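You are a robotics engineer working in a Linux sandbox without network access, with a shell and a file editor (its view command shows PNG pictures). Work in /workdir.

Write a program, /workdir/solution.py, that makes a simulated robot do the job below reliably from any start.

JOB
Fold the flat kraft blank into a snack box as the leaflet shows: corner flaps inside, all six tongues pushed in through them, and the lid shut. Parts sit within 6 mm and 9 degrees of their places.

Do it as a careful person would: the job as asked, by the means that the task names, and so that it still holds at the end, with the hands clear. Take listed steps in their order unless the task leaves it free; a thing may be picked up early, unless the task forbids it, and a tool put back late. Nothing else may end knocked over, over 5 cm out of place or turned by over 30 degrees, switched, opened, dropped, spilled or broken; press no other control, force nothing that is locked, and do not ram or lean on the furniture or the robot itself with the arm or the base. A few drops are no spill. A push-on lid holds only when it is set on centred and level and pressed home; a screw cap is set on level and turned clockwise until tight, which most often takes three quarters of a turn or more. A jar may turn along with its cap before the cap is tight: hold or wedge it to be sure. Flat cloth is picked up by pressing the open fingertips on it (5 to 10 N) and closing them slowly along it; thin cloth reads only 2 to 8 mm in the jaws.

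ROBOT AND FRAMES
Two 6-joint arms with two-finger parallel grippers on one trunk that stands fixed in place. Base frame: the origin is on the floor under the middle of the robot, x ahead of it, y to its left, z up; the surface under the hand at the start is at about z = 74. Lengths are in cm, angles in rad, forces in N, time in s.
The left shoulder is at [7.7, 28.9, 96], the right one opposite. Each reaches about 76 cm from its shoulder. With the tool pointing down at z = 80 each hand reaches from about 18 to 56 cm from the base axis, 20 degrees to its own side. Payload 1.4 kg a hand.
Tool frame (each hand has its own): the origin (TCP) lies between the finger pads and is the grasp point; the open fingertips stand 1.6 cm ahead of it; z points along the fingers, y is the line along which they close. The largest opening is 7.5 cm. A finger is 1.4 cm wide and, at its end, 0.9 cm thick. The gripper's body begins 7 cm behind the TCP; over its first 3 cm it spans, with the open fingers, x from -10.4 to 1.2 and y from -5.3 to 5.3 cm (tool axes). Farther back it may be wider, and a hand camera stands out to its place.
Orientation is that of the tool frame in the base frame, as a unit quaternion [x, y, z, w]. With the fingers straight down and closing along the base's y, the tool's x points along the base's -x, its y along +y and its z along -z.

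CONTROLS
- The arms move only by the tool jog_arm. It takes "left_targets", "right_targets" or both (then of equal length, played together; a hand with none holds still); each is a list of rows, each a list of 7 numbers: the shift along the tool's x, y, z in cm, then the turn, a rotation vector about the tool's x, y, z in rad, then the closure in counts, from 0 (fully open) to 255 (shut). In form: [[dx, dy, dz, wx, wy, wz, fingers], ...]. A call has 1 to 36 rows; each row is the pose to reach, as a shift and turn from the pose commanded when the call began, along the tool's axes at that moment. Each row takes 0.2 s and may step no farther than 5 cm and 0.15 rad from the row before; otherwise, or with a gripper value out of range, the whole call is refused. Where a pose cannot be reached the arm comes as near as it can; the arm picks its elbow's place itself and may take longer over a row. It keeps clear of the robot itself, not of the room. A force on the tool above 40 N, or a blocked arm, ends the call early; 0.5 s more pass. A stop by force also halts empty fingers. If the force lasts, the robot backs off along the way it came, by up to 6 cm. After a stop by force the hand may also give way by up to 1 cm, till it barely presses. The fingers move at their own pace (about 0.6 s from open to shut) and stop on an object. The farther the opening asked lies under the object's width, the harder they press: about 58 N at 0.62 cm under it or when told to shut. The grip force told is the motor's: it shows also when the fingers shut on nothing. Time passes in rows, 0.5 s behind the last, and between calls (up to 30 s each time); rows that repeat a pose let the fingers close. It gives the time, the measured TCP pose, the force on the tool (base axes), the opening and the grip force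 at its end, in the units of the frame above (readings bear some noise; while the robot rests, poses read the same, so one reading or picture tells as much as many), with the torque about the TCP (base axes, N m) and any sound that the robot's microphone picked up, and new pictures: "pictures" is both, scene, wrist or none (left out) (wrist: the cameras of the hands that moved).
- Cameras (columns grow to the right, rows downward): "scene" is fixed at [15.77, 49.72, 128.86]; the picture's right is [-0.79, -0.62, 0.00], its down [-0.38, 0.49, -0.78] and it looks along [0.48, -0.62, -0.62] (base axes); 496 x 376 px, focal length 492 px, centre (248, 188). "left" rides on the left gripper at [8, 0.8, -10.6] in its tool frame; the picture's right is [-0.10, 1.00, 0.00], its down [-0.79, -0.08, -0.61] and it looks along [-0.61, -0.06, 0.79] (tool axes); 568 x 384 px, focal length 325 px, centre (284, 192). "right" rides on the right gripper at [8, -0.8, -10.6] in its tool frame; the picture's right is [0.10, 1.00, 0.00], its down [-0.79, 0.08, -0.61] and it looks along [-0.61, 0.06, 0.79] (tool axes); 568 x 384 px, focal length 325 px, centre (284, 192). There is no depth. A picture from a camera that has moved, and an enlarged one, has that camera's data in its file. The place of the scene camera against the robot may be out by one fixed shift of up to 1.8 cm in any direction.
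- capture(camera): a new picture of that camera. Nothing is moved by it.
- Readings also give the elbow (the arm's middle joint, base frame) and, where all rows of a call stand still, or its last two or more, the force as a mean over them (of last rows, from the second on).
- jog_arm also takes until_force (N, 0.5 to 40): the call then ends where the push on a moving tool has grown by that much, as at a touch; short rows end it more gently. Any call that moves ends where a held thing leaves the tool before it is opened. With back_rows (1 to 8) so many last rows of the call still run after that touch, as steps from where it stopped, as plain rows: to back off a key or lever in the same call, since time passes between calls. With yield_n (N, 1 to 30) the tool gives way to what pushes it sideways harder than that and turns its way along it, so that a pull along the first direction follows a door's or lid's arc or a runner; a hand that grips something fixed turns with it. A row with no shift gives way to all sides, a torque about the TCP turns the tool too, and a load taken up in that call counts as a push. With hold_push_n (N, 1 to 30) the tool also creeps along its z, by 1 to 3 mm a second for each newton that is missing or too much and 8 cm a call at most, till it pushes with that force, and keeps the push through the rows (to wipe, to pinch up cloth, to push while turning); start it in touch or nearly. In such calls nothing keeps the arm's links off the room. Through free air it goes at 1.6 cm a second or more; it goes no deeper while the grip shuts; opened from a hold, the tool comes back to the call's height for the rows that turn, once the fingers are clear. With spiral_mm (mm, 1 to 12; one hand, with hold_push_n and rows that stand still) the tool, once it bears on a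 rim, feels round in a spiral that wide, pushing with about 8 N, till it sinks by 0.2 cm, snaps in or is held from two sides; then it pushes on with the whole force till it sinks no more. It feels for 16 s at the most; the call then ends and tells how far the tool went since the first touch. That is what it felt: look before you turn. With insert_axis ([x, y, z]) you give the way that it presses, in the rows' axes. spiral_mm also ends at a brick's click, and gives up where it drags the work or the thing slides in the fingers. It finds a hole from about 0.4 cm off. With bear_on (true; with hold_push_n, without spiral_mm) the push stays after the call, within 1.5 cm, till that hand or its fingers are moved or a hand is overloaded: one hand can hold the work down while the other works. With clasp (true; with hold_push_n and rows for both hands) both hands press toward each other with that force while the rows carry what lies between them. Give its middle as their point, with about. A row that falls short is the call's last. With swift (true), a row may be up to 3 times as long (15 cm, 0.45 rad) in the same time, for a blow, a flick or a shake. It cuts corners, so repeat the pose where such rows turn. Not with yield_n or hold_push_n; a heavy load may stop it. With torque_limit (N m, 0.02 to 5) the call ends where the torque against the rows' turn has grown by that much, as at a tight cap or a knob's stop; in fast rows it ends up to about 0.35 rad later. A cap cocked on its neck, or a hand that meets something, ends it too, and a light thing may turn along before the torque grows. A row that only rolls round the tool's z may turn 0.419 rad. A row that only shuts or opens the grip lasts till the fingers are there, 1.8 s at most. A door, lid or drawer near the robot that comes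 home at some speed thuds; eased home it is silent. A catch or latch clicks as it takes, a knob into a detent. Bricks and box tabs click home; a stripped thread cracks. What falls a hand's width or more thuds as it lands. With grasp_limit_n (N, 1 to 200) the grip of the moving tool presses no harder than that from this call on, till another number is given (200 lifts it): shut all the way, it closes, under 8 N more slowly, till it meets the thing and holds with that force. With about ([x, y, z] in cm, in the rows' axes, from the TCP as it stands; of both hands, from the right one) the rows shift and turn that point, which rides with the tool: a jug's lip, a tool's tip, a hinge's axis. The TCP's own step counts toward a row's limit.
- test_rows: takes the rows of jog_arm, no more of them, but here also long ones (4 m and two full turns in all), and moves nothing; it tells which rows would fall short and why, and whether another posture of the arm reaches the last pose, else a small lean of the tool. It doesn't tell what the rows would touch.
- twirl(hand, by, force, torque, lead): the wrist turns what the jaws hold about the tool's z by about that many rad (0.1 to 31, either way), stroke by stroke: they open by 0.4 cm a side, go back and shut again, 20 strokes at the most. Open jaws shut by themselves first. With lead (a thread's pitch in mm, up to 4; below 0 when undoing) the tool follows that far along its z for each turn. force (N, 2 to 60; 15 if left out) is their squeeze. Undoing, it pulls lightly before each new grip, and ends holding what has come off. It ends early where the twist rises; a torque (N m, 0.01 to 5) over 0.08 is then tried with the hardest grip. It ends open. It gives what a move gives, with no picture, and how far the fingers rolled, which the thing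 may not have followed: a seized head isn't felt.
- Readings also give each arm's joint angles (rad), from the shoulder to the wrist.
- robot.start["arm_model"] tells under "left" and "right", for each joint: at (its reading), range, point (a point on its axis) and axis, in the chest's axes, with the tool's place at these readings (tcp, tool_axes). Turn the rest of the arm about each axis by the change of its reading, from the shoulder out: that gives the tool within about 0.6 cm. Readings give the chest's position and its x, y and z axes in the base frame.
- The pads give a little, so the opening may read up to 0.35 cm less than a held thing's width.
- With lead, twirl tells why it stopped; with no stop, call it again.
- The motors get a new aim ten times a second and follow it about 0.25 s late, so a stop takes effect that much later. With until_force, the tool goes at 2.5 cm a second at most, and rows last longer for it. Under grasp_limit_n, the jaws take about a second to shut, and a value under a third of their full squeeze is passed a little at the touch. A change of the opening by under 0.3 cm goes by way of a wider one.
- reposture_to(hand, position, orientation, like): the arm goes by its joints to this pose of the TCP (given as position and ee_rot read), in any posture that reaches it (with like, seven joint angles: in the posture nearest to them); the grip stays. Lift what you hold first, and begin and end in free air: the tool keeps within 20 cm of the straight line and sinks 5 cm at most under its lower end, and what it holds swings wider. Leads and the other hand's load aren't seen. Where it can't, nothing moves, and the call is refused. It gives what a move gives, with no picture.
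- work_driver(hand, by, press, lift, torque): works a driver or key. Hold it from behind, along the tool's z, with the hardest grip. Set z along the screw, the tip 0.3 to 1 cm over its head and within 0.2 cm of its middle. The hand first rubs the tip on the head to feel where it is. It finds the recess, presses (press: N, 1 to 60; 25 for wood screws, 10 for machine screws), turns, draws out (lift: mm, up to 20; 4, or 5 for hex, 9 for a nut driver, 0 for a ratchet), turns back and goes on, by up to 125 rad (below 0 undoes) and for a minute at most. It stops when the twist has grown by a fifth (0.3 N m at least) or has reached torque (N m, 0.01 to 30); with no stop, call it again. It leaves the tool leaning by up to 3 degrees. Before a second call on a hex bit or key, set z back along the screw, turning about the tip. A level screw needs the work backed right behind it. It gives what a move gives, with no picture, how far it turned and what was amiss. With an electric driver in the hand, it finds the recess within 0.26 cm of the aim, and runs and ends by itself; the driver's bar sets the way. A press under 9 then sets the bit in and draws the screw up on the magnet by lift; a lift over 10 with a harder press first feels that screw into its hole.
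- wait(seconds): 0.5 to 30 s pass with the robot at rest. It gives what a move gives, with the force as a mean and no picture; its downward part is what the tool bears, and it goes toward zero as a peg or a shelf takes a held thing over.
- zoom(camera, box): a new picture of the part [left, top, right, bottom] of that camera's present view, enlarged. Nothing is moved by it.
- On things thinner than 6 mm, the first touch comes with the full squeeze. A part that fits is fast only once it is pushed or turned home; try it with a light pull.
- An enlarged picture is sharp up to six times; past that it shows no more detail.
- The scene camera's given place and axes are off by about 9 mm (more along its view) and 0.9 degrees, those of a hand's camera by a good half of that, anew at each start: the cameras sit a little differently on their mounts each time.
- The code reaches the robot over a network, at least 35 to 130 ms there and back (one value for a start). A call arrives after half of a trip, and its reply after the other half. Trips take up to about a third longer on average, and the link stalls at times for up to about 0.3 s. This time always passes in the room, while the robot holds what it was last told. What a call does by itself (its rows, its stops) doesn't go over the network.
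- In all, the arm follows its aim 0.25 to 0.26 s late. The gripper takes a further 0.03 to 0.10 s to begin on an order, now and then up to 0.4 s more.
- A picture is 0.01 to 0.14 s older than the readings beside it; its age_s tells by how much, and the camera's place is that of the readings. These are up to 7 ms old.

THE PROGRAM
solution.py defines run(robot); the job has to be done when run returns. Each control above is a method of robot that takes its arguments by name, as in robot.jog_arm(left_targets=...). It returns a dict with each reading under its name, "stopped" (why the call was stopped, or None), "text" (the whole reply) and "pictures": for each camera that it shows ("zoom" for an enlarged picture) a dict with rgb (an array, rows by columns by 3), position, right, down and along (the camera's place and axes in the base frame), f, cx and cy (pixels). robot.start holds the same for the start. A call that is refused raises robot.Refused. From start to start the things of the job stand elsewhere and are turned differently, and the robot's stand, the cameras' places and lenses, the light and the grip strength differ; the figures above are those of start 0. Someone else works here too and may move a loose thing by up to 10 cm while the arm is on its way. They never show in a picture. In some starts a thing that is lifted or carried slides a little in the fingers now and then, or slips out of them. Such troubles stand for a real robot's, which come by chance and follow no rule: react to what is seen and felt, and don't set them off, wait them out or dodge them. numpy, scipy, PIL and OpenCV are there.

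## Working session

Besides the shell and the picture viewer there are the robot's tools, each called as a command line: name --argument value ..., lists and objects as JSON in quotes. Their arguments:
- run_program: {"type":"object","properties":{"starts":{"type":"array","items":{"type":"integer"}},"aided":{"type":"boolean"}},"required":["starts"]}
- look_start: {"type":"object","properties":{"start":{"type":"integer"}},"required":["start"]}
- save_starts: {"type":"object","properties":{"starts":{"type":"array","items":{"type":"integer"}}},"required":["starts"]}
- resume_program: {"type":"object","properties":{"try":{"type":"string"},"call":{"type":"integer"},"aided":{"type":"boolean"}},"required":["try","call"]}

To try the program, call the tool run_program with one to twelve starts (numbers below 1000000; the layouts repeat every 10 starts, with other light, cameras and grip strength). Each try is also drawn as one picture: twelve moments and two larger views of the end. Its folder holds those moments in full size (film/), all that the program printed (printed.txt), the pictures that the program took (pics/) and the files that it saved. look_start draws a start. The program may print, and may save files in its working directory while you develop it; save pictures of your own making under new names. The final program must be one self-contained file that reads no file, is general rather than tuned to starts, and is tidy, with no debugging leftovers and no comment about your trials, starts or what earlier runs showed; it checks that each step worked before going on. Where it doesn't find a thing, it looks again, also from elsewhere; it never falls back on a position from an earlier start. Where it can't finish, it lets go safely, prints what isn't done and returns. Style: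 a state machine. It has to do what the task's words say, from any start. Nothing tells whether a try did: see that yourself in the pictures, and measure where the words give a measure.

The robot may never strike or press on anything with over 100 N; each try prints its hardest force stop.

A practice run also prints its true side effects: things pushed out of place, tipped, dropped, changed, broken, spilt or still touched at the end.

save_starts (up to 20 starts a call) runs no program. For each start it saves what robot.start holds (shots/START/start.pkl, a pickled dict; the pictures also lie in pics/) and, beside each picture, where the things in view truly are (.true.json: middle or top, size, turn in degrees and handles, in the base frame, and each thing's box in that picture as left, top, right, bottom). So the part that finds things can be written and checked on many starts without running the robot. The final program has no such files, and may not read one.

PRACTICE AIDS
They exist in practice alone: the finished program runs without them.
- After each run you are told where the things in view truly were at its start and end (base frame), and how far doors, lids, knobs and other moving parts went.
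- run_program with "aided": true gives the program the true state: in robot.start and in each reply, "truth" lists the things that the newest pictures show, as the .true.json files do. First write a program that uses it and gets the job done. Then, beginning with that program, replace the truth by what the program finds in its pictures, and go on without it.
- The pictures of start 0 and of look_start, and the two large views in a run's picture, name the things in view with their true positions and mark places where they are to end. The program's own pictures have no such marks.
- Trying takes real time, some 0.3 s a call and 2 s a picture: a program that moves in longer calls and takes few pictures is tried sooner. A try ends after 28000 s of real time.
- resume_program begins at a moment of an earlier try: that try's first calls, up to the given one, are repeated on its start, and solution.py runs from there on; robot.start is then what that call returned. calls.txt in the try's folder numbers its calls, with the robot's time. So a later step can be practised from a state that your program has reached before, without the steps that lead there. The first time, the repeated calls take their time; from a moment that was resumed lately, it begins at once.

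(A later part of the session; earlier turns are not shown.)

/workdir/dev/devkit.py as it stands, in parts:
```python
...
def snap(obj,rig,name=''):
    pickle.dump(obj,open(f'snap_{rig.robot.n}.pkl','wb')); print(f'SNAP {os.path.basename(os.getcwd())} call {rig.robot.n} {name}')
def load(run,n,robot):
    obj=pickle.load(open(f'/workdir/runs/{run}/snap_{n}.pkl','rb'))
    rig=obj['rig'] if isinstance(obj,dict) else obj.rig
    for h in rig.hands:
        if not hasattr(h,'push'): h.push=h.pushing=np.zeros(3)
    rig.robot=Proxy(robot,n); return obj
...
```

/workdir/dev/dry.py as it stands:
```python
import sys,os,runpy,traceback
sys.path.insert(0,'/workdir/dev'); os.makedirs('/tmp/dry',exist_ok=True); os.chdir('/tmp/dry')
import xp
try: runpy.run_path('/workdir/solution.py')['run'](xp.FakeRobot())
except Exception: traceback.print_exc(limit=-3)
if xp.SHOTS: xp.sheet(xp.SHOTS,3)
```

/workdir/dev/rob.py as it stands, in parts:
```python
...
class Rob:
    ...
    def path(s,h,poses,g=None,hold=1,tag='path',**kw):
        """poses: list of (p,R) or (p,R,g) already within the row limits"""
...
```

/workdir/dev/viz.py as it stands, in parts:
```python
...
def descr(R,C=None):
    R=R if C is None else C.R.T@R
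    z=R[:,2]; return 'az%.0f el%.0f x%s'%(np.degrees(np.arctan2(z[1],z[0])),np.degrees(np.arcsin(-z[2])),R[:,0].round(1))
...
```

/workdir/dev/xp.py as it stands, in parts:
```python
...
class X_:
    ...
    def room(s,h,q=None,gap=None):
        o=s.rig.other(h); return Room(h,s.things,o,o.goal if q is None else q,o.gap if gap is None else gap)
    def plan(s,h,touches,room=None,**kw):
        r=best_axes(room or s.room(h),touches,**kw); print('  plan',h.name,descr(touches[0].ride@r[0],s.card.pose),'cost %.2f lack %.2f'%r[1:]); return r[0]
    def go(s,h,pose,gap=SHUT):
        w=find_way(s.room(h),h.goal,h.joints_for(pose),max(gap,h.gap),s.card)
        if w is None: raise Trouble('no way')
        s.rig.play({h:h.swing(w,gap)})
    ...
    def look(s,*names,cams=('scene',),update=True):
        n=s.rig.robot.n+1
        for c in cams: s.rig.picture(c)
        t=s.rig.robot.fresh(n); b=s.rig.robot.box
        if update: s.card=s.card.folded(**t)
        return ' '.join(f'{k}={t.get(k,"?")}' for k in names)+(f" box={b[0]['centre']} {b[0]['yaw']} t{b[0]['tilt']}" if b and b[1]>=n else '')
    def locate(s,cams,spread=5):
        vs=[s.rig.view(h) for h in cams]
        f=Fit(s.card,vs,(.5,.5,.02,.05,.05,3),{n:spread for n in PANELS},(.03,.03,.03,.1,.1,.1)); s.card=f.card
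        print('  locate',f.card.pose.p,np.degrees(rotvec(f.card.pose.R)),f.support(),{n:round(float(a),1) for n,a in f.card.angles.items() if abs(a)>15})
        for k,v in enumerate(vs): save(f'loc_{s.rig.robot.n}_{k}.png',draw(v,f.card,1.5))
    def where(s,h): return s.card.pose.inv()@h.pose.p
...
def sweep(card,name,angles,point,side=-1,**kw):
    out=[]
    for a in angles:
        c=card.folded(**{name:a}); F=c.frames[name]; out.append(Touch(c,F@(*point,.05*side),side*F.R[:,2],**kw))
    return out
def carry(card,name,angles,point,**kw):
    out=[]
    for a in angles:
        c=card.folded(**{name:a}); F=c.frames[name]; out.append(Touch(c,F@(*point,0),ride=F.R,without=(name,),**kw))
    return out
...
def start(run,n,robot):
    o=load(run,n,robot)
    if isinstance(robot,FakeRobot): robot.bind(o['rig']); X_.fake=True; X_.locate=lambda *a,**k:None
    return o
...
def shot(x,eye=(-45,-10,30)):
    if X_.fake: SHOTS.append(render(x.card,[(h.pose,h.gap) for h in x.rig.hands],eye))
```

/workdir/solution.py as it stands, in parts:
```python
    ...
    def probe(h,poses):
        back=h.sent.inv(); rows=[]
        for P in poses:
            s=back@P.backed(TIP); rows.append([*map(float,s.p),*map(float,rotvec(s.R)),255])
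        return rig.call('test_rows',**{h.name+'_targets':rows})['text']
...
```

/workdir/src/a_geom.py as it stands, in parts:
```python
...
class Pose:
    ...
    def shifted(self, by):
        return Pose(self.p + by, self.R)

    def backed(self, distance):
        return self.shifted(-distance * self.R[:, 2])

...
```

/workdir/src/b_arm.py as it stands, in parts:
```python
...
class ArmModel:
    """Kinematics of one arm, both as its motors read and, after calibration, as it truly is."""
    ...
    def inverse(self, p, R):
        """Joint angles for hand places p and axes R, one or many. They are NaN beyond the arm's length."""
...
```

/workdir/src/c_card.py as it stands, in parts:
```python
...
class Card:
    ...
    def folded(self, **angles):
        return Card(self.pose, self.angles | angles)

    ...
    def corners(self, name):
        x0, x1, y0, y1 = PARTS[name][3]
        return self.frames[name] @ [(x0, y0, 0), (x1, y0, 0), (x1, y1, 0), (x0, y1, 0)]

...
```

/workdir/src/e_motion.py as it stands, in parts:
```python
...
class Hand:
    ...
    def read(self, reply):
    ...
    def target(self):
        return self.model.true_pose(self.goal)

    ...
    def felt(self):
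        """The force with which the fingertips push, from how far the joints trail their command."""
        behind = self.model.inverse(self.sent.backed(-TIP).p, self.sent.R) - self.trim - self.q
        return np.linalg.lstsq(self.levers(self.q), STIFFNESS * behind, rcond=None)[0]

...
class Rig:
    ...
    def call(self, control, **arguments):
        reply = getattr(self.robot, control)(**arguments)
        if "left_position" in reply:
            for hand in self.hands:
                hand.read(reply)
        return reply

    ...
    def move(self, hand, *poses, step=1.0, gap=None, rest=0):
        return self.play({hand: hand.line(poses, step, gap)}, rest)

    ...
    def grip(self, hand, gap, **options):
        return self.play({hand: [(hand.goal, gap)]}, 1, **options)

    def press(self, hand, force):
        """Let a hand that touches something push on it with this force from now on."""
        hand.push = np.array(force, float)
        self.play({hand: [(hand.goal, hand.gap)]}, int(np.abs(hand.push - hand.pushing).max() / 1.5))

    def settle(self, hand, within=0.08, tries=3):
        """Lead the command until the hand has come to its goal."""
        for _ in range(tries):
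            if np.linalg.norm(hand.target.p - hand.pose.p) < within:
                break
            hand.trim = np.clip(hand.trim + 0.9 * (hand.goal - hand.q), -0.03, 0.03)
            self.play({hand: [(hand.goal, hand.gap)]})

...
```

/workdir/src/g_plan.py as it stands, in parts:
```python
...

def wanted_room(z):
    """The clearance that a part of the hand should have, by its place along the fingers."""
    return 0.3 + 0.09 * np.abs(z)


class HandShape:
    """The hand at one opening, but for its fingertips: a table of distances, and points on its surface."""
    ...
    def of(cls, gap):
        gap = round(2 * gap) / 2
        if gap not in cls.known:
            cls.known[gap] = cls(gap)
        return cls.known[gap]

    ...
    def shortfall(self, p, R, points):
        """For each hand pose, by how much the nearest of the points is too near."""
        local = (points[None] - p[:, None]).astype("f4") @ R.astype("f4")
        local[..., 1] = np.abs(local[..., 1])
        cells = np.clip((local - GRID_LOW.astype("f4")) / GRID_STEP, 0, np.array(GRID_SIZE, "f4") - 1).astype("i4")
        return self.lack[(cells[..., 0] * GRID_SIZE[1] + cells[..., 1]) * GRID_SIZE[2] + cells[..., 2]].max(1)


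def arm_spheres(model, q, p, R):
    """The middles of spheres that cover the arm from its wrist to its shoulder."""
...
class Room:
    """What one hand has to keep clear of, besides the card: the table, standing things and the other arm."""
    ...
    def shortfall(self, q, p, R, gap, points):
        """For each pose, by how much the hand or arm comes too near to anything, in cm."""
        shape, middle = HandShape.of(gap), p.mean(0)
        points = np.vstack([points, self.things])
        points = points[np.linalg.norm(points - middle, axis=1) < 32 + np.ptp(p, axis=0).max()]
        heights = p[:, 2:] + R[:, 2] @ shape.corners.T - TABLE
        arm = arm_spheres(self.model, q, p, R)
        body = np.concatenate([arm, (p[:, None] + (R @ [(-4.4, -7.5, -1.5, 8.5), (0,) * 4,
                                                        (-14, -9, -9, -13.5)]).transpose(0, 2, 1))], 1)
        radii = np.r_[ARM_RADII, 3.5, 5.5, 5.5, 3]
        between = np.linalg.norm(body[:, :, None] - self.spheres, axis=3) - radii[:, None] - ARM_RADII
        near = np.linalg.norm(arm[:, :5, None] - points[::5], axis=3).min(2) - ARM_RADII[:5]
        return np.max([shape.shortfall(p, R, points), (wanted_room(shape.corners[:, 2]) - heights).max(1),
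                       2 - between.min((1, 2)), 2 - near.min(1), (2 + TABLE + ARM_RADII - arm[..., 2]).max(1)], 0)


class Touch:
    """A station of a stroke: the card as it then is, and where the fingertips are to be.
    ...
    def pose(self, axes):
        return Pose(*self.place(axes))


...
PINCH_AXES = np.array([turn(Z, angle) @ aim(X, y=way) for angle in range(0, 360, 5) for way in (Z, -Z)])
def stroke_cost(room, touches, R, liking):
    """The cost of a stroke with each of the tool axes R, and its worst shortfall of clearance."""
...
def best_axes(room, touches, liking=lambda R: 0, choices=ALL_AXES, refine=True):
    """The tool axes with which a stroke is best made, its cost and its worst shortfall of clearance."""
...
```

```bash
cd /workdir; cat > /tmp/t3.py <<'EOF'
import sys,re; sys.path.insert(0,'/workdir/dev')
from viz import *
out=pickle.load(open('/workdir/runs/020_start7/probe.pkl','rb')); m=ArmModel(1)
for ps,t in out:
    r=re.search(r'row (\d+): the arm would meet ([^;]*); short by ([\d.]+)',t)
    k=int(r.group(1))-2 if r else len(ps)-1
    if r and (k<1 or float(r.group(3))>1): continue
    P=ps[k]; q=m.inverse(P.p,P.R); S=arm_spheres(m,q[None],P.p[None],P.R[None])[0]; sk=P@HandShape.of(0).skin
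    print('HIT ' if r else 'free',descr(P.R)[:12],P.p,'q',q,'wrist',S[0],'j5',S[1],'kn',S[2],'cam',P@(8.5,0,-13.6),'minx %.1f'%sk[:,0].min())
EOF
python3 /tmp/t3.py | sort | cut -c1-210 | awk 'NR<=24 || NR%3==0'
```

```text
HIT  az-10 el10 x [20.9  2.  91. ] q [ 1.69  0.36  2.34  0.15  2.96 -0.3 ] wrist [ 2.46  0.78 94.16] j5 [ 1.77 -4.91 95.92] kn [  2.72   2.93 101.24] cam [ 9.19 12.7  93.36] minx 1.6
HIT  az-10 el10 x [20.9  2.  96. ] q [ 1.69  0.21  2.27  0.37  2.96 -0.3 ] wrist [ 2.46  0.78 99.16] j5 [  1.77  -4.91 100.92] kn [  2.72   2.93 106.24] cam [ 9.19 12.7  98.36] minx 1.6
HIT  az-10 el10 x [31.4  2.  87. ] q [ 1.34  0.61  2.53 -1.15  2.7  -1.19] wrist [12.96  0.78 90.16] j5 [13.52 -1.58 95.65] kn [11.39  7.36 93.17] cam [19.69 12.7  89.36] minx 12.1
HIT  az-10 el10 x [41.9  2.  83. ] q [ 1.03  0.88  2.32 -1.36  2.41 -1.37] wrist [23.46  0.78 86.16] j5 [24.26 -0.56 91.96] kn [19.8   6.92 88.09] cam [30.19 12.7  85.36] minx 22.6
HIT  az-10 el35 x [29.3  2.  83. ] q [ 1.31  0.4   2.36 -0.16  2.41 -0.68] wrist [13.83  0.26 93.45] j5 [15.15 -4.72 96.53] kn [12.87  3.93 99.8 ] cam [19.8  12.31 90.8 ] minx 11.7
HIT  az-10 el35 x [32.1  2.  79. ] q [ 1.23  0.57  2.36 -0.4   2.36 -0.78] wrist [16.63  0.26 89.45] j5 [18.28 -4.35 92.92] kn [15.2   4.28 95.5 ] cam [22.6  12.31 86.8 ] minx 14.5
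HIT  az-10 el35 x [35.6  2.  76. ] q [ 1.13  0.72  2.3  -0.58  2.3  -0.89] wrist [20.13  0.26 86.45] j5 [22.12 -3.92 90.28] kn [18.11  4.52 92.15] cam [26.1  12.31 83.8 ] minx 18.0
HIT  az-10 el60 x [26.5  2.  79. ] q [ 1.23  0.43  2.18  0.26  2.02 -0.57] wrist [16.76 -0.75 94.78] j5 [18.67 -6.2  96.41] kn [ 16.1    1.15 101.9 ] cam [21.28 11.55 90.78] minx 13.7
HIT  az-10 el60 x [27.9  2.  76. ] q [ 1.19  0.53  2.19  0.13  2.01 -0.62] wrist [18.16 -0.75 91.78] j5 [20.27 -6.09 93.52] kn [17.37  1.24 98.87] cam [22.68 11.55 87.78] minx 15.1
HIT  az-40 el35 x [30.7  2.  83. ] q [ 1.12  0.27  2.74 -0.78  1.92 -1.32] wrist [16.44  8.23 93.45] j5 [18.02  4.93 98.21] kn [13.9  13.52 97.96] cam [27.63 15.67 90.8 ] minx 13.2
HIT  az-40 el35 x [31.4  2.  79. ] q [ 1.1   0.52  2.72 -1.02  1.9  -1.33] wrist [17.14  8.23 89.45] j5 [18.79  4.99 94.23] kn [14.45 13.47 93.93] cam [28.33 15.67 86.8 ] minx 13.9
HIT  az-40 el35 x [32.1  2.  76. ] q [ 0.71  0.72  2.76 -1.3   1.58  1.58] wrist [23.49 14.97 86.45] j5 [26.1  12.72 91.37] kn [18.89 18.92 90.7 ] cam [18.1   2.65 83.8 ] minx 14.0
HIT  az-40 el35 x [32.1  2.  79. ] q [ 0.71  0.52  2.79 -1.13  1.58  1.58] wrist [23.49 14.97 89.45] j5 [26.1  12.72 94.37] kn [18.89 18.92 93.7 ] cam [18.1   2.65 86.8 ] minx 14.0
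HIT  az-40 el35 x [34.2  2.  76. ] q [ 1.    0.71  2.65 -1.15  1.82 -1.39] wrist [19.94  8.23 86.45] j5 [21.85  5.24 91.29] kn [16.72 13.25 90.83] cam [31.13 15.67 83.8 ] minx 16.7
HIT  az-40 el60 x [21.6  2.  83. ] q [ 1.35  0.09  2.45  0.17  1.88 -0.99] wrist [11.79  4.49 98.78] j5 [ 13.    -0.83 101.29] kn [ 11.11   7.5  105.51] cam [21.85 12.88 94.78] minx 7.0
HIT  az-40 el60 x [22.3  2.  79. ] q [ 1.    0.11  2.69 -0.16  1.72  1.83] wrist [18.15 11.23 94.78] j5 [21.    6.82 97.68] kn [ 16.21  14.23 101.26] cam [11.63 -0.14 90.78] minx 7.4
HIT  az-40 el60 x [27.2  2.  76. ] q [ 0.83  0.34  2.6  -0.31  1.64  1.69] wrist [23.05 11.23 91.78] j5 [26.55  7.37 94.76] kn [20.58 13.95 98.21] cam [16.53 -0.14 87.78] minx 12.3
HIT  az-40 el60 x [28.6  2.  79. ] q [ 1.11  0.29  2.43 -0.07  1.77 -1.21] wrist [18.79  4.49 94.78] j5 [21.17 -0.25 97.59] kn [ 17.24   7.58 101.32] cam [28.85 12.88 90.78] minx 14.0
HIT  az-40 el60 x [29.3  2.  76. ] q [ 1.08  0.42  2.44 -0.21  1.76 -1.23] wrist [19.49  4.49 91.78] j5 [21.96 -0.19 94.61] kn [17.86  7.57 98.31] cam [29.55 12.88 87.78] minx 14.7
HIT  az-80 el35 x [27.9  2.  76. ] q [ 0.49  0.65  2.58 -0.81  0.87  0.94] wrist [29.64 17.47 86.45] j5 [33.62 15.35 90.41] kn [25.33 19.75 92.01] cam [17.59 11.5  83.8 ] minx 14.7
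HIT  az-80 el35 x [27.9  2.  79. ] q [ 0.49  0.5   2.59 -0.67  0.87  0.94] wrist [29.64 17.47 89.45] j5 [33.62 15.35 93.41] kn [25.33 19.75 95.01] cam [17.59 11.5  86.8 ] minx 14.7
HIT  az-80 el60 x [25.8  2.  76. ] q [ 0.68  0.42  2.41 -0.1   1.24  0.93] wrist [28.55 11.74 91.78] j5 [32.83  8.28 94.18] kn [26.25 13.6  98.57] cam [16.25  7.22 87.78] minx 13.4
free az-10 el35 x [20.9  2.  87. ] q [ 1.59  0.28  2.26  0.39  2.51 -0.27] wrist [ 5.43  0.26 97.45] j5 [ 5.32 -5.6  98.75] kn [  5.46   1.86 104.68] cam [11.4  12.31 94.8 ] minx 3.3
free az-10 el35 x [20.9  2.  91. ] q [ 1.59  0.18  2.19  0.56  2.51 -0.27] wrist [  5.43   0.26 101.45] j5 [  5.32  -5.6  102.75] kn [  5.46   1.86 108.68] cam [11.4  12.31 98.8 ] minx 3.3
free az-10 el60 x [20.9  2.  87. ] q [ 1.4   0.21  2.09  0.65  2.06 -0.39] wrist [ 11.16  -0.75 102.78] j5 [ 12.14  -6.56 103.92] kn [ 10.93   0.63 110.05] cam [15.68 11.55 98.78] minx 8.1
free az-40 el10 x [20.9  2.  96. ] q [ 1.66 -0.13  2.91 -0.92  2.51 -1.33] wrist [ 4.32 10.17 99.16] j5 [  4.17   8.42 104.9 ] kn [  4.92  17.22 101.33] cam [16.1  17.12 98.36] minx 2.1
free az-40 el10 x [41.2  2.  91. ] q [ 0.82  0.45  2.67 -1.37  1.69 -1.55] wrist [24.62 10.17 94.16] j5 [ 25.34   9.4  100.07] kn [19.64 15.48 95.46] cam [36.4  17.12 93.36] minx 22.4
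free az-40 el35 x [20.9  2.  91. ] q [ 1.54 -0.21  2.66 -0.06  2.23 -1.  ] wrist [  6.64   8.23 101.45] j5 [  6.76   3.88 105.58] kn [  6.49  13.32 106.82] cam [17.83 15.67 98.8 ] minx 3.4
free az-40 el35 x [23.7  2.  87. ] q [ 1.03 -0.23  2.94 -0.51  1.84  1.76] wrist [15.09 14.97 97.45] j5 [ 16.94  11.91 102.28] kn [ 12.01  20.06 101.85] cam [ 9.7   2.65 94.8 ] minx 5.6
free az-40 el60 x [20.9  2.  87. ] q [ 1.05 -0.22  2.55  0.32  1.74  1.88] wrist [ 16.75  11.23 102.78] j5 [ 19.37   6.65 105.64] kn [ 15.    14.29 109.29] cam [10.23 -0.14 98.78] minx 6.0
free az-40 el60 x [20.9  2.  91. ] q [ 1.37 -0.1   2.27  0.55  1.89 -0.96] wrist [ 11.09   4.49 106.78] j5 [ 12.16  -0.88 109.25] kn [ 10.5    7.47 113.53] cam [ 21.15  12.88 102.78] minx 6.3
free az-80 el10 x [21.6  2.  96. ] q [ 0.52 -0.14  2.94 -0.95  0.71  1.36] wrist [22.82 20.44 99.16] j5 [ 24.21  19.65 104.95] kn [ 16.62  23.96 101.14] cam [10.9  13.71 98.36] minx 8.2
free az-80 el10 x [34.9  2.  83. ] q [ 0.31  0.83  2.42 -1.32  0.51  1.25] wrist [36.12 20.44 86.16] j5 [38.15 19.79 91.77] kn [29.52 22.53 88.8 ] cam [24.2  13.71 85.36] minx 21.5
free az-80 el35 x [20.9  2.  83. ] q [ 0.65  0.16  2.85 -0.67  0.98  1.08] wrist [22.64 17.47 93.45] j5 [25.96 14.97 97.79] kn [18.37 20.68 98.57] cam [10.59 11.5  90.8 ] minx 7.7
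free az-80 el35 x [20.9  2.  96. ] q [ 0.65 -0.39  2.56  0.17  0.98  1.08] wrist [ 22.64  17.47 106.45] j5 [ 25.96  14.97 110.79] kn [ 18.37  20.68 111.57] cam [ 10.59  11.5  103.8 ] minx 7.7
free az-80 el60 x [20.9  2.  87. ] q [ 0.8  -0.06  2.4   0.35  1.29  1.04] wrist [ 23.65  11.74 102.78] j5 [ 27.41   7.85 105.37] kn [ 21.43  14.03 109.46] cam [11.35  7.22 98.78] minx 8.5
```

```bash
cd /workdir; python3 - <<'EOF'
s=open('/workdir/src/g_plan.py').read()
s=s.replace('''        return np.max([shape.shortfall(p, R, points), (wanted_room(shape.corners[:, 2]) - heights).max(1),
''','''        bench = np.linalg.norm(np.maximum(body[..., ::2] - BENCH, 0), axis=2) - radii
        return np.max([shape.shortfall(p, R, points), (wanted_room(shape.corners[:, 2]) - heights).max(1),
                       3 * (2 - bench.min(1)), 10 * (-1.2 - q[:, 3]),
''')
s=s.replace('''

def wanted_room''','''BENCH = vec(13, 90)  # The front and the top of what the arms stand on.


def wanted_room''')
open('/workdir/src/g_plan.py','w').write(s)
EOF
cat > solution.py <<'EOF'
import sys
sys.path.insert(0,'/workdir/dev')
from xp import *
def run(robot):
    o=start('018_start7',245,robot); rig,x=o['rig'],o['x']; L,R=rig.hands
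    x.card=x.card.folded(frontflapL=85,wallL=9)
    rig.move(L,L.target.shifted(5*Z),rest=1)
    x.locate([R]); c=x.card; C=c.pose
    st=carry(c,'front',(86,90.5),(1.5,-11.0))
    A=x.plan(R,st,Room(R,x.things),choices=PINCH_AXES,refine=False,liking=lambda R:-R[:,0,0]*-1+abs(R[:,0,2]))
    x.go(R,st[0].pose(A).backed(3),3); rig.move(R,st[0].pose(A),rest=1); rig.grip(R,0,grasp_limit_n=25); rig.grip(R,0); rig.press(R,-2*Z); x.run(R,st,A,rest=1)
    print('pinched',x.look('front','frontflapL','wallL',cams=('scene','right')))
    x.locate([L,R]); c=x.card; C=c.pose; G=2.5
    st=[Touch(c,C@(-14.2,5.2,2.5),Z,G,1),Touch(c,C@(-14.0,5,0.05),Z,G,1),Touch(c,C@(-12.3,4.7,0.05),Z,G,1)]+sweep(c,'wallL',range(20,91,10),(-12.4,4.7),gap=G,finger=1)
    best=[]
    for f in (1,-1):
        for s in st: s.finger=f
        best.append((best_axes(x.room(L),st,liking=lambda R:3*f*R[:,2,1]),f))
    (A,*r),f=min(best,key=lambda b:b[0][1]); print(descr(A,C),r,f)
    for s in st: s.finger=f
    x.go(L,st[0].pose(A),G); x.run(L,st[1:2],A,rest=1); rig.settle(L); x.run(L,st[2:3],A,.5); shot(x); print('under',x.look('wallL','front','frontflapL'))
    x.run(L,st[3:],A,rest=1); print('up',x.look('wallL','front','frontflapL',cams=('scene','left'))); shot(x); rig.call('wait',seconds=3)
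    x.run(L,st[-2:3:-1],A); rig.move(L,L.target.backed(3),rest=1); x.card=x.card.folded(wallL=45); print('rest',x.look('wallL','front','frontflapL',cams=('scene','left')))
    x.locate([L,R]); c=x.card; C=c.pose
    snap(dict(rig=rig,x=x),rig)
    A=C.R@aim(rot(Z*-.3)@vec(np.cos(.42),0,-np.sin(.42)),x=Y); f=-np.sign(A[2,1])
    st=sweep(c,'wallL',range(20,91,10),(-12.75,-3.9),gap=G,finger=f)
    print(stroke_cost(x.room(L),st[2:],A[None],lambda R:0))
    x.go(L,st[2].pose(A).backed(2),G); x.run(L,st[2:],A,rest=1); x.card=st[-1].card; print('up2',x.look('wallL','front','frontflapL','fronttongueL',cams=('scene','left'))); shot(x)
    P=st[-1].pose(A).shifted(-1.15*Z); rig.move(L,P,step=.3,rest=1); rig.settle(L); print('over',x.look('wallL','front','frontflapL','fronttongueL',cams=('scene','left')))
    for d in (.3,.6,.8,1,1.2,1.4,1.7):
        rig.move(L,P.shifted(C.R@[d,-.15*d,-.1*d]),rest=1); print(d,x.look('wallL','front','frontflapL','fronttongueL',cams=('scene','left')),L.felt(),x.where(L))
    shot(x)
    rig.move(L,P.backed(3),step=.5,rest=1); print('out',x.look('wallL','front','frontflapL','fronttongueL',cams=('scene','left')))
    R.push=np.zeros(3); rig.grip(R,3); rig.move(R,R.target.backed(4),rest=1);  print('free',x.look('wallL','front','frontflapL','fronttongueL',cams=('scene','left')))
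    snap(dict(rig=rig,x=x),rig)
EOF
python3 dev/dry.py
```

```text
  plan right az90 el86 x[-1. -0. -0.] cost -1.30 lack -1.66
pinched front=? frontflapL=? wallL=?
az-10 el48 x[0.3 1.  0.1] [np.float64(-1.341568735389175), np.float64(0.19900041818618774)] -1
under wallL=? front=? frontflapL=?
up wallL=? front=? frontflapL=?
rest wallL=? front=? frontflapL=?
SNAP dry call 267 
(array([inf]), array([inf]))
up2 wallL=? front=? frontflapL=? fronttongueL=?
over wallL=? front=? frontflapL=? fronttongueL=?
0.3 wallL=? front=? frontflapL=? fronttongueL=? [-1.39  1.1   1.13] [-6.2  -3.99  5.93]
0.6 wallL=? front=? frontflapL=? fronttongueL=? [-1.46  1.17  1.25] [-5.9  -4.03  5.88]
0.8 wallL=? front=? frontflapL=? fronttongueL=? [-1.47  1.17  1.26] [-5.7  -4.06  5.86]
1 wallL=? front=? frontflapL=? fronttongueL=? [-1.48  1.18  1.27] [-5.5  -4.1   5.84]
1.2 wallL=? front=? frontflapL=? fronttongueL=? [-1.49  1.18  1.27] [-5.3  -4.13  5.82]
1.4 wallL=? front=? frontflapL=? fronttongueL=? [-1.5   1.18  1.27] [-5.1  -4.16  5.8 ]
1.7 wallL=? front=? frontflapL=? fronttongueL=? [-1.5   1.18  1.26] [-4.8  -4.2   5.77]
out wallL=? front=? frontflapL=? fronttongueL=?
free wallL=? front=? frontflapL=? fronttongueL=?
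SNAP dry call 303 
```

```bash
cd /workdir; ls; ls src dev runs; wc -l src/*.py dev/*.py solution.py; cat solution.py
```

```text
dev
pics
runs
shots
solution.py
src
start0
dev:
__pycache__
an_cal.py
an_err.py
an_tip.py
devkit.py
dry.py
fit0.py
kin.py
model.py
mont.py
rob.py
viz.py
xp.py

runs:
002_start1
003_start0
004_start0
005_start2
006_start2
007_start2
007_start7
008_start0
008_start7
008_start9
009_start7
010_start7
011_start7
012_start7
013_start7
014_start7
015_start7
016_start7
017_start7
018_start7
019_start7
020_start7

src:
__pycache__
a_geom.py
b_arm.py
c_card.py
d_vision.py
e_motion.py
f_calib.py
g_plan.py
   81 src/a_geom.py
  104 src/b_arm.py
  136 src/c_card.py
  152 src/d_vision.py
  162 src/e_motion.py
   70 src/f_calib.py
  246 src/g_plan.py
   19 dev/an_cal.py
   39 dev/an_err.py
   36 dev/an_tip.py
   51 dev/devkit.py
    6 dev/dry.py
   78 dev/fit0.py
   35 dev/kin.py
   82 dev/model.py
   14 dev/mont.py
   79 dev/rob.py
   38 dev/viz.py
   72 dev/xp.py
   36 solution.py
 1536 total
import sys
sys.path.insert(0,'/workdir/dev')
from xp import *
def run(robot):
    o=start('018_start7',245,robot); rig,x=o['rig'],o['x']; L,R=rig.hands
    x.card=x.card.folded(frontflapL=85,wallL=9)
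    rig.move(L,L.target.shifted(5*Z),rest=1)
    x.locate([R]); c=x.card; C=c.pose
    st=carry(c,'front',(86,90.5),(1.5,-11.0))
    A=x.plan(R,st,Room(R,x.things),choices=PINCH_AXES,refine=False,liking=lambda R:-R[:,0,0]*-1+abs(R[:,0,2]))
    x.go(R,st[0].pose(A).backed(3),3); rig.move(R,st[0].pose(A),rest=1); rig.grip(R,0,grasp_limit_n=25); rig.grip(R,0); rig.press(R,-2*Z); x.run(R,st,A,rest=1)
    print('pinched',x.look('front','frontflapL','wallL',cams=('scene','right')))
    x.locate([L,R]); c=x.card; C=c.pose; G=2.5
    st=[Touch(c,C@(-14.2,5.2,2.5),Z,G,1),Touch(c,C@(-14.0,5,0.05),Z,G,1),Touch(c,C@(-12.3,4.7,0.05),Z,G,1)]+sweep(c,'wallL',range(20,91,10),(-12.4,4.7),gap=G,finger=1)
    best=[]
    for f in (1,-1):
        for s in st: s.finger=f
        best.append((best_axes(x.room(L),st,liking=lambda R:3*f*R[:,2,1]),f))
    (A,*r),f=min(best,key=lambda b:b[0][1]); print(descr(A,C),r,f)
    for s in st: s.finger=f
    x.go(L,st[0].pose(A),G); x.run(L,st[1:2],A,rest=1); rig.settle(L); x.run(L,st[2:3],A,.5); shot(x); print('under',x.look('wallL','front','frontflapL'))
    x.run(L,st[3:],A,rest=1); print('up',x.look('wallL','front','frontflapL',cams=('scene','left'))); shot(x); rig.call('wait',seconds=3)
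    x.run(L,st[-2:3:-1],A); rig.move(L,L.target.backed(3),rest=1); x.card=x.card.folded(wallL=45); print('rest',x.look('wallL','front','frontflapL',cams=('scene','left')))
    x.locate([L,R]); c=x.card; C=c.pose
    snap(dict(rig=rig,x=x),rig)
    A=C.R@aim(rot(Z*-.3)@vec(np.cos(.42),0,-np.sin(.42)),x=Y); f=-np.sign(A[2,1])
    st=sweep(c,'wallL',range(20,91,10),(-12.75,-3.9),gap=G,finger=f)
    print(stroke_cost(x.room(L),st[2:],A[None],lambda R:0))
    x.go(L,st[2].pose(A).backed(2),G); x.run(L,st[2:],A,rest=1); x.card=st[-1].card; print('up2',x.look('wallL','front','frontflapL','fronttongueL',cams=('scene','left'))); shot(x)
    P=st[-1].pose(A).shifted(-1.15*Z); rig.move(L,P,step=.3,rest=1); rig.settle(L); print('over',x.look('wallL','front','frontflapL','fronttongueL',cams=('scene','left')))
    for d in (.3,.6,.8,1,1.2,1.4,1.7):
        rig.move(L,P.shifted(C.R@[d,-.15*d,-.1*d]),rest=1); print(d,x.look('wallL','front','frontflapL','fronttongueL',cams=('scene','left')),L.felt(),x.where(L))
    shot(x)
    rig.move(L,P.backed(3),step=.5,rest=1); print('out',x.look('wallL','front','frontflapL','fronttongueL',cams=('scene','left')))
    R.push=np.zeros(3); rig.grip(R,3); rig.move(R,R.target.backed(4),rest=1);  print('free',x.look('wallL','front','frontflapL','fronttongueL',cams=('scene','left')))
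    snap(dict(rig=rig,x=x),rig)
```

```bash
cd /workdir; cat src/a_geom.py src/b_arm.py src/c_card.py
```

```text
import cv2
import numpy as np
from scipy.ndimage import gaussian_filter1d, maximum_filter1d
from scipy.sparse.csgraph import dijkstra
from scipy.spatial.transform import Rotation

# ---------------------------------------------------------------- geometry

X, Y, Z = np.eye(3)
TABLE = 74.0


def vec(*parts):
    return np.array(parts, float)


def unit(v):
    v = np.asarray(v, float)
    return v / np.linalg.norm(v)


def skew(v):
    return np.array([[0, -v[2], v[1]], [v[2], 0, -v[0]], [-v[1], v[0], 0.0]])


def rot(v):
    """The rotation matrix of a rotation vector."""
    angle = np.linalg.norm(v)
    if angle < 1e-12:
        return np.eye(3)
    k = skew(np.asarray(v) / angle)
    return np.eye(3) + np.sin(angle) * k + (1 - np.cos(angle)) * k @ k


def rotvec(matrix):
    return Rotation.from_matrix(matrix).as_rotvec()


def turn(axis, degrees):
    return rot(unit(axis) * np.radians(degrees))


class Pose:
    """A rigid frame. `a @ b` chains frames, or carries points out of frame a."""

    def __init__(self, p=(0, 0, 0), R=np.eye(3)):
        self.p, self.R = np.array(p, float), np.array(R, float)

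    def __matmul__(self, other):
        if isinstance(other, Pose):
            return Pose(self.p + self.R @ other.p, self.R @ other.R)
        return np.asarray(other, float) @ self.R.T + self.p

    def inv(self):
        return Pose(-self.R.T @ self.p, self.R.T)

    def shifted(self, by):
        return Pose(self.p + by, self.R)

    def backed(self, distance):
        return self.shifted(-distance * self.R[:, 2])

    def toward(self, other, share):
        return Pose(self.p + share * (other.p - self.p), self.R @ rot(share * rotvec(self.R.T @ other.R)))

    def gap(self, other):
        return np.linalg.norm(other.p - self.p), np.linalg.norm(rotvec(self.R.T @ other.R))


def hinge(point, axis, degrees):
    R = turn(axis, degrees)
    return Pose(point - R @ point, R)


def aim(z, x=None, y=None):
    """Tool axes with the fingers along z, and x or y as near as can be to the one given."""
    z = unit(z)
    if x is None:
        x = np.cross(y, z)
    x = unit(x - z * np.dot(x, z))
    return np.c_[x, np.cross(z, x), z]
from a_geom import *  # DEV

# ---------------------------------------------------------------- arm model

TIP = 1.6  # Hand poses in this program are those of the fingertips, this far ahead of the TCP.
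JOINT_LOW = vec(-2.583, -1.536, 0.035, -1.536, 0.035, -2.059)
JOINT_HIGH = vec(3.019, 2.059, 3.054, 1.536, 3.107, 2.059)
JOINT_SQUARE = vec(0, 0, np.pi / 2, np.pi / 2, np.pi / 2, 0)
UPPER_ARM, FOREARM, FOREARM_RISE, WRIST_DROP = 26.4, 24.5, 6.0, 7.4
WRIST_IN_HAND = vec(-4.4, 0, -16.625 - TIP)
LINK_MASS = vec(0, 1.47, 0.98, 0.47, 0.4, 0.6)
DOWN = np.diag([-1.0, 1, -1])

# What is calibrated: joint zeros, shift and turn of the arm's foot, sag per N m, shift and turn of the camera.
ZEROS, FOOT, SAG, MOUNT = slice(0, 6), slice(6, 12), slice(12, 16), slice(16, 22)
CAL_MEAN = np.r_[np.zeros(12), np.radians([0.05, 0.05, 0.5, 0.3]), np.zeros(6)]
CAL_SPREAD = np.r_[np.radians([1.5, 1.5, 1.5, 3, 3, 3]), 1, 1, 0.7, np.radians([0.6, 0.8, 0.5]),
                   np.radians([0.1, 0.15, 0.3, 0.3]), 0.4, 0.4, 0.7, np.radians([0.7, 0.7, 0.7])]


class ArmModel:
    """Kinematics of one arm, both as its motors read and, after calibration, as it truly is."""

    def __init__(self, side):
        self.side = side
        y = 30.0 * side
        self.points = np.array([[6, y, 91.9], [8, y, 96], [8, y, 122.4],
                                [32.5, y, 128.4], [36.45, y, 121], [32.5, y, 117.5]])
        self.axes = np.array([-side * Z, Y, Y, Y, side * X, side * Z])
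        self.square = Pose((28.1, y, 104.375 - TIP), DOWN)
        self.cal = CAL_MEAN.copy()
        self.mount = Pose()

    def forward(self, q):
        """The hand's pose, and each joint's point and axis."""
        R, t, points, axes = np.eye(3), np.zeros(3), [], []
        for point, axis, angle in zip(self.points, self.axes, q - JOINT_SQUARE):
            points.append(R @ point + t)
            axes.append(R @ axis)
            step = rot(axis * angle)
            R, t = R @ step, t + R @ (point - step @ point)
        return Pose(t, R) @ self.square, np.array(points), np.array(axes)

    def inverse(self, p, R):
        """Joint angles for hand places p and axes R, one or many. They are NaN beyond the arm's length."""
        wrist = p + R @ WRIST_IN_HAND - vec(6, 30 * self.side, 96)
        swing = np.arctan2(wrist[..., 1], wrist[..., 0])
        c, s = np.cos(swing)[..., None], np.sin(swing)[..., None]
        ahead, aside, above = c * R[..., 0, :] + s * R[..., 1, :], c * R[..., 1, :] - s * R[..., 0, :], R[..., 2, :]
        pitch, yaw = np.arctan2(-ahead[..., 2], -above[..., 2]), np.arcsin(np.clip(aside[..., 2], -1, 1))
        lead = np.cos(pitch)[..., None] * ahead - np.sin(pitch)[..., None] * above
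        out = np.hypot(wrist[..., 0], wrist[..., 1]) - 2 + WRIST_DROP * np.sin(pitch)
        up = wrist[..., 2] + WRIST_DROP * np.cos(pitch)
        fore, span = np.hypot(FOREARM, FOREARM_RISE), np.hypot(out, up)
        with np.errstate(invalid="ignore"):
            elbow = np.arccos((UPPER_ARM ** 2 + fore ** 2 - span ** 2) / (2 * UPPER_ARM * fore))
            shoulder = np.arctan2(out, up) - np.arcsin(fore * np.sin(elbow) / span)
        bend = np.pi / 2 - elbow + np.arctan2(FOREARM_RISE, FOREARM)
        roll = np.arctan2(-lead[..., 1], -lead[..., 0])
        return JOINT_SQUARE + np.stack([-self.side * swing, shoulder, bend, pitch - shoulder - bend,
                                        self.side * yaw, self.side * roll], -1)

    def load(self, q):
        """Gravity's torque on joints 2 to 5."""
        pose, points, axes = self.forward(q)
        centres = np.array([points[0], (points[1] + points[2]) / 2, (points[2] + points[3]) / 2,
                            points[4], points[5], pose @ (-4, 0, -10.6)])
        return np.array([-0.0981 * np.cross(LINK_MASS[j:] @ (centres[j:] - points[j]), Z) @ axes[j]
                         for j in range(1, 5)])

    def slack(self, q):
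        return self.cal[ZEROS] + np.r_[0, self.cal[SAG] * (self.load(q) - vec(10.5, 4.8, 0, 0)), 0]

    def foot(self):
        R = rot(self.cal[FOOT][3:])
        return Pose(self.points[0] - R @ self.points[0] + self.cal[FOOT][:3], R)

    def true_pose(self, q):
        return self.foot() @ self.forward(q + self.slack(q))[0]

    def joints_for(self, pose, margin=0.03):
        """The motor angles that truly bring the hand to a pose, or None."""
        pose = self.foot().inv() @ pose
        q = self.inverse(pose.p, pose.R)
        if np.isnan(q).any():
            return None
        q = q - self.slack(q - self.cal[ZEROS])
        return q if np.all(q > JOINT_LOW + margin) and np.all(q < JOINT_HIGH - margin) else None

    def camera_in_hand(self):
        return Pose(self.mount.p + self.cal[MOUNT][:3], rot(self.cal[MOUNT][3:]) @ self.mount.R)

    def camera(self, q):
        return self.true_pose(q) @ self.camera_in_hand()

    def camera_slopes(self, q):
        """How the camera shifts and turns, in base axes, with each calibrated number."""
        hand, points, axes = self.forward(q + self.slack(q))
        eye = hand @ self.camera_in_hand().p
        joints = np.r_[np.cross(axes, eye - points).T, axes.T]
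        none = np.zeros((3, 3))
        foot = np.block([[np.eye(3), -skew(eye - self.points[0])], [none, np.eye(3)]])
        sag = joints[:, 1:5] * (self.load(q) - vec(10.5, 4.8, 0, 0))
        return np.c_[joints, foot, sag, np.block([[hand.R, none], [none, hand.R]])]
from b_arm import *  # DEV

# ---------------------------------------------------------------- the card

# The blank's plan, in cm: the origin is the middle of the floor, x runs to the right wall, y to the lid.
# Each part has its parent, a point of its crease, the way it lies from there and its rectangle.
PARTS = {
    "floor": (None, (0, 0), (0, 0), (-6.9, 6.9, -5.7, 5.7)),
    "front": ("floor", (0, -5.7), (0, -1), (-6.77, 6.77, -12.0, -5.7)),
    "back": ("floor", (0, 5.7), (0, 1), (-6.77, 6.77, 5.7, 12.1)),
    "lid": ("back", (0, 12.1), (0, 1), (-7.53, 7.53, 12.1, 23.9)),
    "lip": ("lid", (0, 23.9), (0, 1), (-7.38, 7.38, 23.9, 26.8)),
}
SIDES = {"L": -1, "R": 1}
HOLES, TONGUES = {}, {}


def d_shape(middle, way, width, length):
    """The outline of a hole or tongue, from the middle of its straight side."""
    middle, way, radius = vec(*middle), vec(*way), width / 2
    across = vec(way[1], -way[0]) * radius
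    arc = [middle + way * (length - radius + radius * np.sin(a)) + across * np.cos(a)
           for a in np.linspace(0, np.pi, 9)]
    return np.array([middle + across] + arc + [middle - across])


def add_side(n, s):
    for name, parent, near, far, low, high in (
            ("wall", "floor", 6.9, 13.2, -5.7, 5.7), ("frontflap", "front", 6.77, 12.27, -11.9, -5.85),
            ("backflap", "back", 6.77, 10.17, 5.85, 11.9), ("skirt", "lid", 7.53, 10.43, 12.4, 23.88),
            ("lidflap", "lip", 7.38, 11.0, 24.02, 26.77)):
        PARTS[name + n] = (parent, (s * near, (low + high) / 2), (s, 0), (*sorted((s * near, s * far)), low, high))
    for name, parent, x, y, width, length in (
            ("fronttongue", "wall", 12.37, -3.9, 1.84, 1.71), ("backtongue", "wall", 12.37, 3.9, 1.84, 1.71),
            ("lidtongue", "skirt", 9.86, 21.72, 1.46, 1.35)):
        PARTS[name + n] = (parent + n, (s * x, y), (-s, 0), None)
        TONGUES[name + n] = d_shape((s * x, y), (-s, 0), width, length)
    HOLES["frontflap" + n] = d_shape((s * 8.57, -11.39), (0, 1), 2.1, 2.04)
    HOLES["backflap" + n] = d_shape((s * 8.57, 11.39), (0, -1), 2.1, 2.04)
    HOLES["lidflap" + n] = d_shape((s * 9.54, 26.37), (0, -1), 1.7, 1.65)


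for side_name, side_sign in SIDES.items():
    add_side(side_name, side_sign)
NAMES = list(PARTS)
PANELS = [name for name in NAMES if PARTS[name][3]]
AS_CUT = dict.fromkeys(NAMES, 0.0) | dict.fromkeys(("front", "wallL", "wallR", "skirtL", "skirtR", "lip"), 12.0)


def creases_to(name):
    return [name] + creases_to(PARTS[name][0]) if PARTS[name][0] else []


MOVED_BY = np.array([[crease in creases_to(name) for crease in NAMES] for name in NAMES], float)


class Card:
    """The card's state: the pose of its floor and the angle of every crease, in degrees."""

    def __init__(self, pose, angles):
        self.pose, self.angles = pose, dict(angles)
        self.frames, self.creases = {"floor": pose}, {"floor": (pose.p, np.zeros(3))}
        for name in NAMES[1:]:
            parent, point, way, _ = PARTS[name]
            point, axis, frame = vec(*point, 0), vec(way[1], -way[0], 0), self.frames[parent]
            self.frames[name] = frame @ hinge(point, axis, angles[name])
            self.creases[name] = (frame @ point, frame.R @ axis)

    def folded(self, **angles):
        return Card(self.pose, self.angles | angles)

    def moved(self, pose):
        return Card(pose, self.angles)

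    def corners(self, name):
        x0, x1, y0, y1 = PARTS[name][3]
        return self.frames[name] @ [(x0, y0, 0), (x1, y0, 0), (x1, y1, 0), (x0, y1, 0)]

    def hides(self, eye, points, margin=0.12):
        """Which points lie behind a panel, seen from the eye."""
        hidden = np.zeros(len(points), bool)
        for name in PANELS:
            x0, x1, y0, y1 = PARTS[name][3]
            back = self.frames[name].inv()
            start, ends = back @ eye, back @ points
            crossing = (start[2] * ends[:, 2] < 0) & (np.abs(ends[:, 2]) > 0.06)
            share = start[2] / np.where(crossing, start[2] - ends[:, 2], 1)
            x, y = (start[:2] + (ends[:, :2] - start[:2]) * share[:, None]).T
            hidden |= crossing & (x > x0 - margin) & (x < x1 + margin) & (y > y0 - margin) & (y < y1 + margin)
        return hidden

    def edge_points(self):
        """Points along all edges and creases, and the direction of the line at each."""
        R = np.array([self.frames[name].R for name in NAMES])[EDGE_PART]
        p = np.array([self.frames[name].p for name in NAMES])[EDGE_PART]
        return np.einsum("nij,nj->ni", R, EDGE_POINT) + p, np.einsum("nij,nj->ni", R, EDGE_WAY)


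RIM, CREASE, SLIT = range(3)


def trace_edges():
    rows = []

    def line(name, a, b, kind, trim=0.0):
        a, b = vec(*a, 0), vec(*b, 0)
        length = np.linalg.norm(b - a) - 2 * trim
        count = max(1, round(length / 0.35))
        rows.extend((NAMES.index(name), kind, *(a + unit(b - a) * (trim + (k + 0.5) * length / count)), *unit(b - a))
                    for k in range(count))

    def on_crease(name, middle, axis):
        _, point, way, _ = PARTS[name]
        return way[axis] != 0 and abs(middle[axis] - point[axis]) < 0.01

    for name in PANELS:
        x0, x1, y0, y1 = PARTS[name][3]
        ring = [(x0, y0), (x1, y0), (x1, y1), (x0, y1), (x0, y0)]
        for a, b in zip(ring, ring[1:]):
            middle, axis = (vec(*a) + b) / 2, int(a[1] == b[1])
            if on_crease(name, middle, axis):
                line(name, a, b, CREASE, 0.12)
            elif not any(PARTS[child][0] == name and on_crease(child, middle, axis) for child in PANELS):
                line(name, a, b, RIM, 0.12)
    for name, outline in HOLES.items():
        for a, b in zip(outline, np.roll(outline, 1, 0)):
            line(name, a, b, RIM)
    for name, outline in TONGUES.items():
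        for a, b in zip(outline, outline[1:]):
            line(name, a, b, SLIT)
            line(PARTS[name][0], b, a, SLIT)
    rows = np.array(rows)
    return rows[:, 0].astype(int), rows[:, 1].astype(int), rows[:, 2:5], rows[:, 5:8]


EDGE_PART, EDGE_KIND, EDGE_POINT, EDGE_WAY = trace_edges()
```

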